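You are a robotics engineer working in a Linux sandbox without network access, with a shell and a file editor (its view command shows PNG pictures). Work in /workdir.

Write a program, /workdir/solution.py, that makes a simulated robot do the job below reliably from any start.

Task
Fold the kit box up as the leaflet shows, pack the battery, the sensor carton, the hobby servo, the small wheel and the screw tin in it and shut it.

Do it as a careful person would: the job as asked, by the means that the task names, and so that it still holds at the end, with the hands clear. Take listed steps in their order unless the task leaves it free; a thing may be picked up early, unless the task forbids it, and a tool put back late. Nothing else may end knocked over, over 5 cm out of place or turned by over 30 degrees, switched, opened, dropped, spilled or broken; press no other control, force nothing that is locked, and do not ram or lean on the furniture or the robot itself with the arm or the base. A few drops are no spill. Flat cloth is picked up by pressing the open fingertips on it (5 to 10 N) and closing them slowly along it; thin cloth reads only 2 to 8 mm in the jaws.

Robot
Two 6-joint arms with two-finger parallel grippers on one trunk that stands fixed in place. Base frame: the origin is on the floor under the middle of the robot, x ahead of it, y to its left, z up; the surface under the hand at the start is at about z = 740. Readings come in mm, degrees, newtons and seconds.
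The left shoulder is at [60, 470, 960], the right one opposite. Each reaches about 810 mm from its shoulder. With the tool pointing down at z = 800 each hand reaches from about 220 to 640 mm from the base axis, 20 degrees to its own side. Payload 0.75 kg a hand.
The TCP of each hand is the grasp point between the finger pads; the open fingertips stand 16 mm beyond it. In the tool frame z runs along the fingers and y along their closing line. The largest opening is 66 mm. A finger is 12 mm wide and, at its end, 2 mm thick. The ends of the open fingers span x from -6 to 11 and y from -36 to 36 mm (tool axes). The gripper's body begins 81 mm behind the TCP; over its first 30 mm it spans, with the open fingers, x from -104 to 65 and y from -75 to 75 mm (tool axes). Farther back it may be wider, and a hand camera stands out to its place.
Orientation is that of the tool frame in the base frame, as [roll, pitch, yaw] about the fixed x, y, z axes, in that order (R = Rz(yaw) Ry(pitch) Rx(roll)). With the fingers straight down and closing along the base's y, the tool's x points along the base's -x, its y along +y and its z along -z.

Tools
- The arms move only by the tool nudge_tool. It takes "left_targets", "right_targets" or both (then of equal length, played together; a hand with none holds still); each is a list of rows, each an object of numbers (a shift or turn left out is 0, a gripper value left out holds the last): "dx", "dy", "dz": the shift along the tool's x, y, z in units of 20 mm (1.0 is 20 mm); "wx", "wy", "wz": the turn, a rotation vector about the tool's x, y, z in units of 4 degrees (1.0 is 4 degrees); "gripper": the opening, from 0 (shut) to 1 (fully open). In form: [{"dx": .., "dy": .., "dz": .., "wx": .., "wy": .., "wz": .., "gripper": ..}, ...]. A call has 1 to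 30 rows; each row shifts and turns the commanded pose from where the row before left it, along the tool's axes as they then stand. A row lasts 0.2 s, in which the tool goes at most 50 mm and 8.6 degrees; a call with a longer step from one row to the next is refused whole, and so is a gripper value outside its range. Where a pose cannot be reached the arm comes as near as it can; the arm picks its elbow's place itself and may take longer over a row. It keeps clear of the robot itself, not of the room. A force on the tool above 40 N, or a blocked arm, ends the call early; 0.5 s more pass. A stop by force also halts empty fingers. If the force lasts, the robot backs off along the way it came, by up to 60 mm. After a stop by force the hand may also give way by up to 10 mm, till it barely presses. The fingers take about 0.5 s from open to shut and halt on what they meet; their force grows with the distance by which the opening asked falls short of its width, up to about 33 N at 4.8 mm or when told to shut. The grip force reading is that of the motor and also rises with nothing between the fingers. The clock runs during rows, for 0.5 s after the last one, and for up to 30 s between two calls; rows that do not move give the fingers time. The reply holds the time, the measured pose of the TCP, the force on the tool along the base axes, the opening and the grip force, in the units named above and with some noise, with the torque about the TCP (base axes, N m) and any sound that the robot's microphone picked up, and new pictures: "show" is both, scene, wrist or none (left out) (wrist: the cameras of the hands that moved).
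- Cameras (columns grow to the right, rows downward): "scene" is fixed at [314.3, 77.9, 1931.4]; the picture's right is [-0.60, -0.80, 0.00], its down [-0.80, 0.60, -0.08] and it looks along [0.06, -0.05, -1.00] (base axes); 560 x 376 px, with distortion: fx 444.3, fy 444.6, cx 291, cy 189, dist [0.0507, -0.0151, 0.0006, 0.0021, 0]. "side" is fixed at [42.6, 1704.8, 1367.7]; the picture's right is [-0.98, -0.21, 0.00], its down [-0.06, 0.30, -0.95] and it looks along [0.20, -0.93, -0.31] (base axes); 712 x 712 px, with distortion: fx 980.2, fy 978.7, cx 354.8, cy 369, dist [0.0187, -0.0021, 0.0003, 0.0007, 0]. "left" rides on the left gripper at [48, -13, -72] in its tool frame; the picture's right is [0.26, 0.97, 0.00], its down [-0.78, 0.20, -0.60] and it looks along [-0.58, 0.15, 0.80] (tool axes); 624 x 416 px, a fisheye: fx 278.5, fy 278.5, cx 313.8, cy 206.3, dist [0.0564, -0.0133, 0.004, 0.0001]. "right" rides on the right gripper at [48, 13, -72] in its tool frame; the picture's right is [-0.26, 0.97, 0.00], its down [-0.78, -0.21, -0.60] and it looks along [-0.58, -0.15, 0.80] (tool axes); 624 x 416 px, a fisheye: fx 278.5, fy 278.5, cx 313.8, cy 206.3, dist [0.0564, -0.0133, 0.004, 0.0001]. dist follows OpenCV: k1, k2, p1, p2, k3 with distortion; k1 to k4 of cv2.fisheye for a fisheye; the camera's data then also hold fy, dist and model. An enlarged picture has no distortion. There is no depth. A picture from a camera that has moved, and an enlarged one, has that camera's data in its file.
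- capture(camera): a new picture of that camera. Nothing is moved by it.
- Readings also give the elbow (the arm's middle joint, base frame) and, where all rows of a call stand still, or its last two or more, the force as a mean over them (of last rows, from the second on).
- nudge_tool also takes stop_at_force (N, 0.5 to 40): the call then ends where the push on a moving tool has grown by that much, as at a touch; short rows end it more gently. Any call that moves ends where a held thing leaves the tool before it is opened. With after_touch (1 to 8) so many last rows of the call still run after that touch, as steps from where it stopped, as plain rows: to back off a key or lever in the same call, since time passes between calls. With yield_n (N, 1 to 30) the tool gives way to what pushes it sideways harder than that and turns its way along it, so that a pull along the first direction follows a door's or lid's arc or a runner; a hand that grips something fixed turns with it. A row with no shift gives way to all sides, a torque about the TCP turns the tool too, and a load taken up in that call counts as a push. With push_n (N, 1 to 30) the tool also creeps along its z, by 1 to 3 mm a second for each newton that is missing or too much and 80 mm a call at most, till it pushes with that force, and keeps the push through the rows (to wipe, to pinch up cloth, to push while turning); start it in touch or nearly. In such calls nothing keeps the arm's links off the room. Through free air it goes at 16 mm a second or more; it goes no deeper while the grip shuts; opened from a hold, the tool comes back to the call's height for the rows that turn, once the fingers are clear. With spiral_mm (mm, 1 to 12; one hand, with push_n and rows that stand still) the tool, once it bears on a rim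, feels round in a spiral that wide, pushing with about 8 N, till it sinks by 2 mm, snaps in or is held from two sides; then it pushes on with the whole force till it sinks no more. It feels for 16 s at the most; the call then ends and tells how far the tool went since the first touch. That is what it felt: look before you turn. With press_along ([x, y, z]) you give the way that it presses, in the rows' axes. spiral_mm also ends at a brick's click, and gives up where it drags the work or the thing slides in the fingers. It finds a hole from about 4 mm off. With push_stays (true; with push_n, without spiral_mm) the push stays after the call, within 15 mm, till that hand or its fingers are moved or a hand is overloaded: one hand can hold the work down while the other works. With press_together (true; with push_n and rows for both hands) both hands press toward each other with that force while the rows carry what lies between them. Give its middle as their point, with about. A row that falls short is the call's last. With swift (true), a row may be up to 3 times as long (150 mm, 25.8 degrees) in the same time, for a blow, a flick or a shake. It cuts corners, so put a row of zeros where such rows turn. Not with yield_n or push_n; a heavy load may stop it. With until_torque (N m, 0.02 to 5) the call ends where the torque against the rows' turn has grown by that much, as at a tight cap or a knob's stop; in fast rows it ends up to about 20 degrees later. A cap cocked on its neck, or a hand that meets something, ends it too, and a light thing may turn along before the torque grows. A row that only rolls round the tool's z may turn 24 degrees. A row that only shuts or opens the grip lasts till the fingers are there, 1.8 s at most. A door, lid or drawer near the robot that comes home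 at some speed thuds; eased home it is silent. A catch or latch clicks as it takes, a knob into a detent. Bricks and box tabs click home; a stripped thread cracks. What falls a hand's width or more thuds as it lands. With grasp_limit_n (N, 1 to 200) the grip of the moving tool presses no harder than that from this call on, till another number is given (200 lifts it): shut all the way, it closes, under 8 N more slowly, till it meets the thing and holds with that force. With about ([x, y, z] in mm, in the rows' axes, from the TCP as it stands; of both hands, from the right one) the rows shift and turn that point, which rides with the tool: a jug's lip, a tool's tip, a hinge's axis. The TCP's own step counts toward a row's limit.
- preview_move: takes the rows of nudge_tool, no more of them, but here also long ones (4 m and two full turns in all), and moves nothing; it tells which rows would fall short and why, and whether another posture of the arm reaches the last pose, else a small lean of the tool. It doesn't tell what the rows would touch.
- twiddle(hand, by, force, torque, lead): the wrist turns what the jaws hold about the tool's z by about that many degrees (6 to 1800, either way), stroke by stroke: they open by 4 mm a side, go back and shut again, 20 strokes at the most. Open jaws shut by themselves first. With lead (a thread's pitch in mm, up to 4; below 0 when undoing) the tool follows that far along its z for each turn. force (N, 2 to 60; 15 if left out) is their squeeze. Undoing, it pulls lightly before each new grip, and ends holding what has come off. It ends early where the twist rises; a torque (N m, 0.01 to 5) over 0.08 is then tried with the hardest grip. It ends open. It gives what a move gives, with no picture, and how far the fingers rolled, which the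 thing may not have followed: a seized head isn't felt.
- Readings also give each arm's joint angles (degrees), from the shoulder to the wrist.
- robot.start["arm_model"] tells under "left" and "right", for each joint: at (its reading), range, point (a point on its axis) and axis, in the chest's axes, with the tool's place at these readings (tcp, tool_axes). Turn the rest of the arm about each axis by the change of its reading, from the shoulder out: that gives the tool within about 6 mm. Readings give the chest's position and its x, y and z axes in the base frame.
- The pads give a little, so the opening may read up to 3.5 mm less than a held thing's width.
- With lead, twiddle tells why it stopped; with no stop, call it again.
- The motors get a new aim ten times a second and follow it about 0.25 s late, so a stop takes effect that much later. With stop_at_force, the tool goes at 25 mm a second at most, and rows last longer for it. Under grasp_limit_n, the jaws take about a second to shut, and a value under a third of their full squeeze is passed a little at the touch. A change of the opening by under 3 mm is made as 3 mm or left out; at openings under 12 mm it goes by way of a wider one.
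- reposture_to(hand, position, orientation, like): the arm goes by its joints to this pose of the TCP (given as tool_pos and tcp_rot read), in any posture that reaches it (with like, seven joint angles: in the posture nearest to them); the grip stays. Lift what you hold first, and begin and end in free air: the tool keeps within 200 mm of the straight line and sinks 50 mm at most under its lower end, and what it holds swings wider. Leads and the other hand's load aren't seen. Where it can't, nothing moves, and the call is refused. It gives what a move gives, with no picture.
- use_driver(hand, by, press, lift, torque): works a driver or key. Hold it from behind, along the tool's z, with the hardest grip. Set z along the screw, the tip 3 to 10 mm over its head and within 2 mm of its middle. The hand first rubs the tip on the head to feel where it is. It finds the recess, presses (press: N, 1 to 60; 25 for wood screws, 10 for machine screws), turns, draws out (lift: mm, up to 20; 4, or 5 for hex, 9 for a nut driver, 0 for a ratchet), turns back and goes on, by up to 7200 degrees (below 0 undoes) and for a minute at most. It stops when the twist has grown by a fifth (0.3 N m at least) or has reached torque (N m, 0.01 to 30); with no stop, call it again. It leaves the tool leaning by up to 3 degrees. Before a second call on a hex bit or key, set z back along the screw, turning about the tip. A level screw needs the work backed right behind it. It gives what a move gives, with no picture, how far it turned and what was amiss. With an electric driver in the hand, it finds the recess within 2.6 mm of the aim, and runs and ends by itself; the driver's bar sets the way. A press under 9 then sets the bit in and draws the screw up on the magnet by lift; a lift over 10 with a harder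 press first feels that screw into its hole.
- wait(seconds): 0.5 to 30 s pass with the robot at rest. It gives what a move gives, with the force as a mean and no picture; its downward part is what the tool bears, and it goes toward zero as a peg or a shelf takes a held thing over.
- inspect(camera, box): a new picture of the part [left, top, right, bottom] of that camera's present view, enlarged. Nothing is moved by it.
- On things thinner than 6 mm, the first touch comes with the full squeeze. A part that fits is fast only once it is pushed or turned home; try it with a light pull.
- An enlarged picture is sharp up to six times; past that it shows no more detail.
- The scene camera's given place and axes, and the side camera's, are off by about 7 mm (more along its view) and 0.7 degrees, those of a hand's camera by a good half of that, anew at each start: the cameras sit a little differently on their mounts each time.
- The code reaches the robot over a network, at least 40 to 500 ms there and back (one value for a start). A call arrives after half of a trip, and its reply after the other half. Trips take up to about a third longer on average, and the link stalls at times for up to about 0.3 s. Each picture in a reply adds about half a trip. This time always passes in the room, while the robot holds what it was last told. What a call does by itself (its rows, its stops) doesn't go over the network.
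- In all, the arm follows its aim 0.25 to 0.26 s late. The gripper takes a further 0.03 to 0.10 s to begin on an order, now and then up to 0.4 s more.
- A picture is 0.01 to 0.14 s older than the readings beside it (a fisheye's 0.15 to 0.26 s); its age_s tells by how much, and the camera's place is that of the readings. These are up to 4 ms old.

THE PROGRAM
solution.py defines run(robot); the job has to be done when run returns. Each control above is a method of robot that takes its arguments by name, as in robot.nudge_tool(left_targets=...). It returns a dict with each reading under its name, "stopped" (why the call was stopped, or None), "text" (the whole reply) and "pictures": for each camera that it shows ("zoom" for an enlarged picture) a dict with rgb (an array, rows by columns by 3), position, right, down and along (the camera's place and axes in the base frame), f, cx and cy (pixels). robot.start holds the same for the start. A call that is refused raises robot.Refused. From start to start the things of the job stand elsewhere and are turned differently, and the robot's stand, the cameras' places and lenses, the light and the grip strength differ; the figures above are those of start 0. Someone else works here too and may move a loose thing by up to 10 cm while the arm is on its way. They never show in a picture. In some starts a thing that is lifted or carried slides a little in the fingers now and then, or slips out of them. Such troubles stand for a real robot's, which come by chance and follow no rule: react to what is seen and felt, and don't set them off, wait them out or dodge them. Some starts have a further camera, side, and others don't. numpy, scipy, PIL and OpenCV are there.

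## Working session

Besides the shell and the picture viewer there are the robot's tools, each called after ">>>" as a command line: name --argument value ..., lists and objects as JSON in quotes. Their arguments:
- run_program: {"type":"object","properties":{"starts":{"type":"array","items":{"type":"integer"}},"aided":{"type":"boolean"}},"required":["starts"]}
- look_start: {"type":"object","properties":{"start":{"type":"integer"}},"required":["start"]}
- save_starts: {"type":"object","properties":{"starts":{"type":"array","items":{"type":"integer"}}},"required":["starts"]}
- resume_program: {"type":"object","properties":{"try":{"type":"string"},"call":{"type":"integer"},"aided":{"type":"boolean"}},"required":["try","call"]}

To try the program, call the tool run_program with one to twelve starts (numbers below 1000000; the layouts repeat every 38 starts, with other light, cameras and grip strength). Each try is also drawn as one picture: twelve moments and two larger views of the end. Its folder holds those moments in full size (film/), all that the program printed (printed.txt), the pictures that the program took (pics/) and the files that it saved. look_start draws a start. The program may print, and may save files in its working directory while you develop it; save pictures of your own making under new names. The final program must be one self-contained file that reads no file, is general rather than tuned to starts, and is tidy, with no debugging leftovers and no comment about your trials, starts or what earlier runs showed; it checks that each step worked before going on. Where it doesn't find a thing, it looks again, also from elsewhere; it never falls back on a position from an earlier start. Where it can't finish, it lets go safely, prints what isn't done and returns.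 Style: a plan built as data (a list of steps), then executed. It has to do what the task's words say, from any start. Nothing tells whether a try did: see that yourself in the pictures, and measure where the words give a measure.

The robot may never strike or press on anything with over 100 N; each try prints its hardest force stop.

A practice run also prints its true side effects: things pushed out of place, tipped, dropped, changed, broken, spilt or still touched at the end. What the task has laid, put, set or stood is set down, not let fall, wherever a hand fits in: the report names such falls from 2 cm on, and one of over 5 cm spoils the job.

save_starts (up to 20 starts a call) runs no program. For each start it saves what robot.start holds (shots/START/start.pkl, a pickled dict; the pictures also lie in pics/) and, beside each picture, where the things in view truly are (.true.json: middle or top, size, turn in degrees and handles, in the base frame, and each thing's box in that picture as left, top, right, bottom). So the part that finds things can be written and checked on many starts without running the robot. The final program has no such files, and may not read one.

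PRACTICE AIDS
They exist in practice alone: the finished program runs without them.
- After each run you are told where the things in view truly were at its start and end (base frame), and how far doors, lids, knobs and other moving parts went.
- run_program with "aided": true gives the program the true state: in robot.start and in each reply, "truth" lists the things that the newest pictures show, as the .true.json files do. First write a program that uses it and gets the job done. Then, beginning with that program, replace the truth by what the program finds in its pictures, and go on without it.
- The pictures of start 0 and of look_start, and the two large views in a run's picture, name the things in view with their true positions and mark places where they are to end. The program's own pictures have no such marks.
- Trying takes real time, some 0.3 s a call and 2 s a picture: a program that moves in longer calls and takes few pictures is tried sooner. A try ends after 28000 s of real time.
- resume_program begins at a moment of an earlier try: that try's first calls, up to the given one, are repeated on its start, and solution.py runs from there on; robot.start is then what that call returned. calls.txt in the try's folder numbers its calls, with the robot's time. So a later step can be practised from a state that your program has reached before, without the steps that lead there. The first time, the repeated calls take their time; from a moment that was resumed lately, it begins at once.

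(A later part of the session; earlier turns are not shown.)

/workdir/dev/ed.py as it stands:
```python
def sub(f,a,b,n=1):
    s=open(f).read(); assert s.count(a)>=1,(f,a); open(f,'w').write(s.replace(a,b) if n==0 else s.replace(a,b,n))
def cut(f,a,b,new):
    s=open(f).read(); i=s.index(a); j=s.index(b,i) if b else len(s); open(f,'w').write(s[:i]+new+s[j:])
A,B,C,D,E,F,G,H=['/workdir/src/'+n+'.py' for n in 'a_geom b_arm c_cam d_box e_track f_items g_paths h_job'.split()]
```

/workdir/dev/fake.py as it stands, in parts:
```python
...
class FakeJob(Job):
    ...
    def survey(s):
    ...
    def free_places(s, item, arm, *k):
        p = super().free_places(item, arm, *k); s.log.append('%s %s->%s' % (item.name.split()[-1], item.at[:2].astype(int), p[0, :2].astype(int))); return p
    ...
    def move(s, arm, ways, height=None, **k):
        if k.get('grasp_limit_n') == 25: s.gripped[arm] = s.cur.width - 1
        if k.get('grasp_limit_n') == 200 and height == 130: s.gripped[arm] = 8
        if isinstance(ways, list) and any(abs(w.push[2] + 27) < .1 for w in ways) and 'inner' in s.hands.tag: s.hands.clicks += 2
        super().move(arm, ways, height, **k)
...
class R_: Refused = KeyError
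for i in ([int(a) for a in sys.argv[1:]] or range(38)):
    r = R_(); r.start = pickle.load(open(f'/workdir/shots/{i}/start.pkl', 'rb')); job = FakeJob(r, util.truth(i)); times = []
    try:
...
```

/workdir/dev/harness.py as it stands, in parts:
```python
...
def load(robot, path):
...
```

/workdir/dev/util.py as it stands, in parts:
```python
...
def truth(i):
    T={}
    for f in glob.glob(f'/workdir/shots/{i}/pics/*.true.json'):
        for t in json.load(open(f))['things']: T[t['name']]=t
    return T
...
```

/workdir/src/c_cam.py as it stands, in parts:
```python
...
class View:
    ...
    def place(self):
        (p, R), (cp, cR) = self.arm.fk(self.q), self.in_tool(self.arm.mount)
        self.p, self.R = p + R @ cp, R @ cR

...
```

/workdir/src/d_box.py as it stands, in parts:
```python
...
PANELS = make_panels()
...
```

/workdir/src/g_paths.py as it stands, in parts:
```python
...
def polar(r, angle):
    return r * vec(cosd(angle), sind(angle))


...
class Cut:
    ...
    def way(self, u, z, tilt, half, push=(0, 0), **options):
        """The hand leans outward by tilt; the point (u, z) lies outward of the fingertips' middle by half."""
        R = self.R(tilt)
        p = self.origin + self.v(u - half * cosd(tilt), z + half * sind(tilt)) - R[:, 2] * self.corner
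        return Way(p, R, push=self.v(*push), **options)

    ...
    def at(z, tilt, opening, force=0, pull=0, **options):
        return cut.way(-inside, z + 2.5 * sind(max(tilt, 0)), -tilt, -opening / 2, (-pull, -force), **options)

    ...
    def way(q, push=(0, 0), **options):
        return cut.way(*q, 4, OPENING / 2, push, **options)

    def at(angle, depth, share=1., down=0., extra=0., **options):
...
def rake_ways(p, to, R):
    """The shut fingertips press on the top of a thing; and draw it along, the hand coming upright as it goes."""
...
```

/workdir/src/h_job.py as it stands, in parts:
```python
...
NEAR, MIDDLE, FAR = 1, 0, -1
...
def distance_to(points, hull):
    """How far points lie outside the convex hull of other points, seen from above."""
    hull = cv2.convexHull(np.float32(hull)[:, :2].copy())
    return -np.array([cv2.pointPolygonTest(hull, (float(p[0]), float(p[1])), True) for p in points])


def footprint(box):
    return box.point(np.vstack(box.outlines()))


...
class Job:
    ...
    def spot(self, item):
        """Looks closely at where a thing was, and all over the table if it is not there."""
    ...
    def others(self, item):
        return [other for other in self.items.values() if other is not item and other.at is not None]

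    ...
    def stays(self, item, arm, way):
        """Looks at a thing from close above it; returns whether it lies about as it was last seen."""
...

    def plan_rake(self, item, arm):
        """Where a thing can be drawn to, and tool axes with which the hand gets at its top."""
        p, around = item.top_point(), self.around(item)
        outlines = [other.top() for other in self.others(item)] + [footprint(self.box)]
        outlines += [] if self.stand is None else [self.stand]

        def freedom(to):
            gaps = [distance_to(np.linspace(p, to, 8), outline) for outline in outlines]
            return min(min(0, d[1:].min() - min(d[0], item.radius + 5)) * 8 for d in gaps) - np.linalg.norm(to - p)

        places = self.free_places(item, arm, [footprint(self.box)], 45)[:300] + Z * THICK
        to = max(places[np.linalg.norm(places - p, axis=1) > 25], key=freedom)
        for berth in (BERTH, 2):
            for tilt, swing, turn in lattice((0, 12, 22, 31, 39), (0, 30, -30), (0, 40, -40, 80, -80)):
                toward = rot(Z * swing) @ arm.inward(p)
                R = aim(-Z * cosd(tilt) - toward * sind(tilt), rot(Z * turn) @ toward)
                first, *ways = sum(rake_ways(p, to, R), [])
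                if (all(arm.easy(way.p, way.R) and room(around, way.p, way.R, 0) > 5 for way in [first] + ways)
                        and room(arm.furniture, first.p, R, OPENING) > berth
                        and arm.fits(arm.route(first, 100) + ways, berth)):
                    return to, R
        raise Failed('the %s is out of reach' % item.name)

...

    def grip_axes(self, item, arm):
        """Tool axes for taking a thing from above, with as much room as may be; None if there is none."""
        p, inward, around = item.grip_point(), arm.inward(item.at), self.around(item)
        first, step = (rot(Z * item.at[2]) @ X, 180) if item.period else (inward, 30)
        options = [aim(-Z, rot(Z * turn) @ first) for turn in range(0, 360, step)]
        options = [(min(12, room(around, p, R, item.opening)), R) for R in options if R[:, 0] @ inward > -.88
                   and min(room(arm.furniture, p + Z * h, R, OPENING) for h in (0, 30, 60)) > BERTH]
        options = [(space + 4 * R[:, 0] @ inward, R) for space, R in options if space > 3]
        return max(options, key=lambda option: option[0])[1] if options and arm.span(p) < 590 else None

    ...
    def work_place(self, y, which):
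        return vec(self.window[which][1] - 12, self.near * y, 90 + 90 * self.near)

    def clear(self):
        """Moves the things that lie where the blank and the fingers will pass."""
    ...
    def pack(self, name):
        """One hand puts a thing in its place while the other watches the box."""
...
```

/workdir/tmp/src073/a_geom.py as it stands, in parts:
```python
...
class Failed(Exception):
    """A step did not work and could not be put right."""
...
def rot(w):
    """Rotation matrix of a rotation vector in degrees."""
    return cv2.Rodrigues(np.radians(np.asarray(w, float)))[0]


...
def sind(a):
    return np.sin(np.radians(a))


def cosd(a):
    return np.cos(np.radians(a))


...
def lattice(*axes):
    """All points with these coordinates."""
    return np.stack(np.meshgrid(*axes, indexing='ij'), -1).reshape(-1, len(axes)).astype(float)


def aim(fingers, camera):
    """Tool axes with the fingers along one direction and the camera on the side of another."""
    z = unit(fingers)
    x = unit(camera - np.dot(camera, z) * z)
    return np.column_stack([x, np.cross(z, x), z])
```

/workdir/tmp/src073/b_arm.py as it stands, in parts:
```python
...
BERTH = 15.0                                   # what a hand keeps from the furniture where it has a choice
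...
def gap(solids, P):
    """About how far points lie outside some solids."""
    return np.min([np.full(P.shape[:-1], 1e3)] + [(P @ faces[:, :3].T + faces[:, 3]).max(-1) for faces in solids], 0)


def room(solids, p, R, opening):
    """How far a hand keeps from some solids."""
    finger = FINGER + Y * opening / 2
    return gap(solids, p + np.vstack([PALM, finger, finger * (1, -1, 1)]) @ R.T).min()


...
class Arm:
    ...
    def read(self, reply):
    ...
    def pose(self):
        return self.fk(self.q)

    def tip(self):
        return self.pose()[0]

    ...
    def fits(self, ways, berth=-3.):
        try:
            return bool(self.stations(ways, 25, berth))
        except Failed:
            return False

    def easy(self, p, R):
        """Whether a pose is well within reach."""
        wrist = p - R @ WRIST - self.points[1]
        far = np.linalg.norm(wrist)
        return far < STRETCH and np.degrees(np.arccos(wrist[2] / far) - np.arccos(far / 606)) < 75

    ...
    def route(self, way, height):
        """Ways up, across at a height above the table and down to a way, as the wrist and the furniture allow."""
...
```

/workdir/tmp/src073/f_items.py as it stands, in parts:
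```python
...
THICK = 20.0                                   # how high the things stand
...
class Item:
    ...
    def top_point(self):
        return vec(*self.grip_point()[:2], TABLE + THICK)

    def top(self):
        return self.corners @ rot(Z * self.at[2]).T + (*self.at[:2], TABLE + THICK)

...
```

```bash
cd /workdir && python3 - <<'EOF'
exec(open('/workdir/dev/ed.py').read())
cut(H, '    def plan_rake(', '    def grip_axes(', '''    def open_place(self, item, arm):
        """The place in the open to which a thing is best drawn."""
        p, outlines = item.top_point(), [other.top() for other in self.others(item)] + [footprint(self.box)]
        outlines += [] if self.stand is None else [self.stand]

        def freedom(to):
            gaps = [distance_to(np.linspace(p, to, 8), outline) for outline in outlines]
            return min(min(0, d[1:].min() - min(d[0], item.radius + 5)) * 8 for d in gaps) - np.linalg.norm(to - p)

        places = self.free_places(item, arm, [footprint(self.box)], 45)[:300] + Z * THICK
        return max(places[np.linalg.norm(places - p, axis=1) > 25], key=freedom)

    def plan_rake(self, item, arm, to):
        """How far from its middle, and with which tool axes, the hand gets at a thing's top to draw it to a place."""
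        inward, around, options = arm.inward(item.at), self.around(item), []
        for aside, tilt, swing, turn in lattice((0, item.width / 2 - 10), (0, 12, 22, 31, 39), range(-30, 31, 15),
                                                range(-100, 101, 25)):
            toward, p = rot(Z * swing) @ inward, item.top_point() + aside * inward
            R = aim(-Z * cosd(tilt) - toward * sind(tilt), rot(Z * turn) @ toward)
            space = min(BERTH, room(arm.furniture, p, R, 0))
            if arm.easy(p, R) and space > 0 and room(around, p, R, 0) > 5:
                options.append((space - (aside + tilt + abs(swing) / 4 + abs(turn) / 8) / 20, space, aside * inward, R))
        for slack in (3, BERTH):
            for _, space, aside, R in sorted(options, key=lambda option: -option[0])[:60]:
                first, *ways = sum(rake_ways(item.top_point() + aside, to + aside, R), [])
                if (all(arm.easy(way.p, way.R) and room(around, way.p, way.R, 0) > 5 for way in [first] + ways)
                        and arm.fits(arm.route(first, 100) + ways, max(-2, space - slack))):
                    return aside, R
        raise Failed('the %s is out of reach' % item.name)

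    def rake(self, item, arm):
        """Draws a thing that an upright hand cannot take into the open, with the fingertips on its top."""
        to = self.open_place(item, arm)
        aside, R = self.plan_rake(item, arm, to)
        if self.stays(item, arm, rake_ways(item.top_point() + aside, to + aside, R)[0][0]):
            land, drag = rake_ways(item.top_point() + aside, to + aside, R)
            self.move(arm, land)
            if abs(arm.tip()[2] - land[-1].p[2]) > 8:
                raise Failed('the fingertips did not land on the ' + item.name)
            self.move(arm, drag)
            item.at[:2] = to[:2]
            self.spot(item)

''')
s=open('/workdir/dev/fake.py').read(); i=s.index("for i in ([int(a)")
open('/workdir/dev/fakelib.py','w').write(s[:i]); open('/workdir/dev/fake.py','w').write("exec(open('/workdir/dev/fakelib.py').read())\n"+s[i:])
EOF
cat > dev/fakemove.py <<'EOF'
# can each thing still be packed after somebody has moved it by 10 cm?
exec(open('/workdir/dev/fakelib.py').read())
import copy
for i in ([int(a) for a in sys.argv[1:]] or range(38)):
    r = R_(); r.start = pickle.load(open(f'/workdir/shots/{i}/start.pkl', 'rb')); T = util.truth(i); job = FakeJob(r, T); job.survey(); job.clear()
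    job.box.at = job.work_place(10, MIDDLE); job.box.fold.update({k: 90 for k in PANELS if k not in ('floor', 'back', 'lid')}); job.box.fold['flap'] = 66
    n = 0; bad = []; rakes = 0; state = {k: it.at.copy() for k, it in job.items.items()}; qs = [a.q.copy() for a in job.hands.arms]
    for name, it in job.items.items():
        for a in range(i * 7 % 60, 360, 60):
            for k, o in job.items.items(): o.at = state[k].copy()
            for arm, q in zip(job.hands.arms, qs): arm.q = q.copy(); arm.push = np.zeros(3); arm.goal = arm.pose()
            it.at[:2] += polar(90, a); top = it.top(); job.holds.clear(); job.gripped.clear(); job.log.clear()
            if gap(job.furniture, top).min() < 5 or top[:, 0].min() < job.edge + 10 or abs(it.at[1]) > 590 or it.at[0] > 760 or distance_to(top, footprint(job.box)).min() < 10 or any(distance_to(top, o.top()).min() < 8 for o in job.others(it)): continue
            if 330 < it.at[0] < 480 and 230 < abs(it.at[1]) < 480 and a > 60: continue
            n += 1; at = it.at.copy(); job.hands.tag = 'pack'
            try: job.pack(name); rakes += 'RAKE' in job.log
            except Failed as e: bad.append('%s%s %s' % (name.split()[-1], at.astype(int), re.sub('the .* is ', '', str(e))))
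    print(i, n, 'rakes', rakes, 'bad', len(bad), '; '.join(bad), '||', '; '.join('%s %.0f' % (k[1], v) for k, v in job.hands.worst.items()), flush=True)
EOF
export OMP_NUM_THREADS=1; time (python3 dev/fakemove.py 1 3 4 7 8 13 16 18 12 > tmp/m0.txt & python3 dev/fakemove.py 19 22 24 27 29 33 34 35 32 > tmp/m1.txt; wait); cat tmp/m[01].txt
```

```text
1 18 rakes 8 bad 0  || item screw tin -17; left q5 6
3 15 rakes 5 bad 0  || 
4 13 rakes 3 bad 0  || 
7 16 rakes 5 bad 0  || 
8 18 rakes 7 bad 0  || 
13 19 rakes 9 bad 0  || 
16 16 rakes 6 bad 0  || item battery -29
18 14 rakes 3 bad 0  || 
12 13 rakes 2 bad 0  || body 2
19 20 rakes 7 bad 0  || 
22 20 rakes 5 bad 0  || 
24 16 rakes 6 bad 0  || 
27 15 rakes 6 bad 0  || item hobby servo -21
29 13 rakes 5 bad 1 servo[719 146  66] out of reach || item screw tin -1
33 12 rakes 2 bad 0  || item battery -22; item hobby servo -12
34 16 rakes 6 bad 0  || 
35 12 rakes 5 bad 0  || item battery -22; item small wheel -1; item screw tin -1
32 14 rakes 2 bad 0  || item small wheel -1
real	1m4.780s
user	2m4.319s
sys	0m0.487s
```

```bash
cd /workdir; ls; wc -l src/*; cat dev/build.sh
```

```text
__pycache__
dev
pics
runs
shots
solution.py
src
start0
tmp
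    62 src/a_geom.py
   287 src/b_arm.py
   187 src/c_cam.py
   209 src/d_box.py
   187 src/e_track.py
   131 src/f_items.py
   296 src/g_paths.py
   742 src/h_job.py
  2101 total
#!/bin/bash
# usage: build.sh [RESUME ck path or -] [LAST step] [extra files]   (dev build);  build.sh final
cd /workdir
if [ "$1" = final ]; then cat src/[a-h]_*.py > solution.py
else r=${1:--}; { cat src/[a-h]_*.py dev/harness.py "${@:3}"; [ "$r" = - ] && echo "RESUME = None" || echo "RESUME = '$r'"; echo "LAST = ${2:-99}"; } > solution.py; fi
python3 -m py_compile solution.py
```

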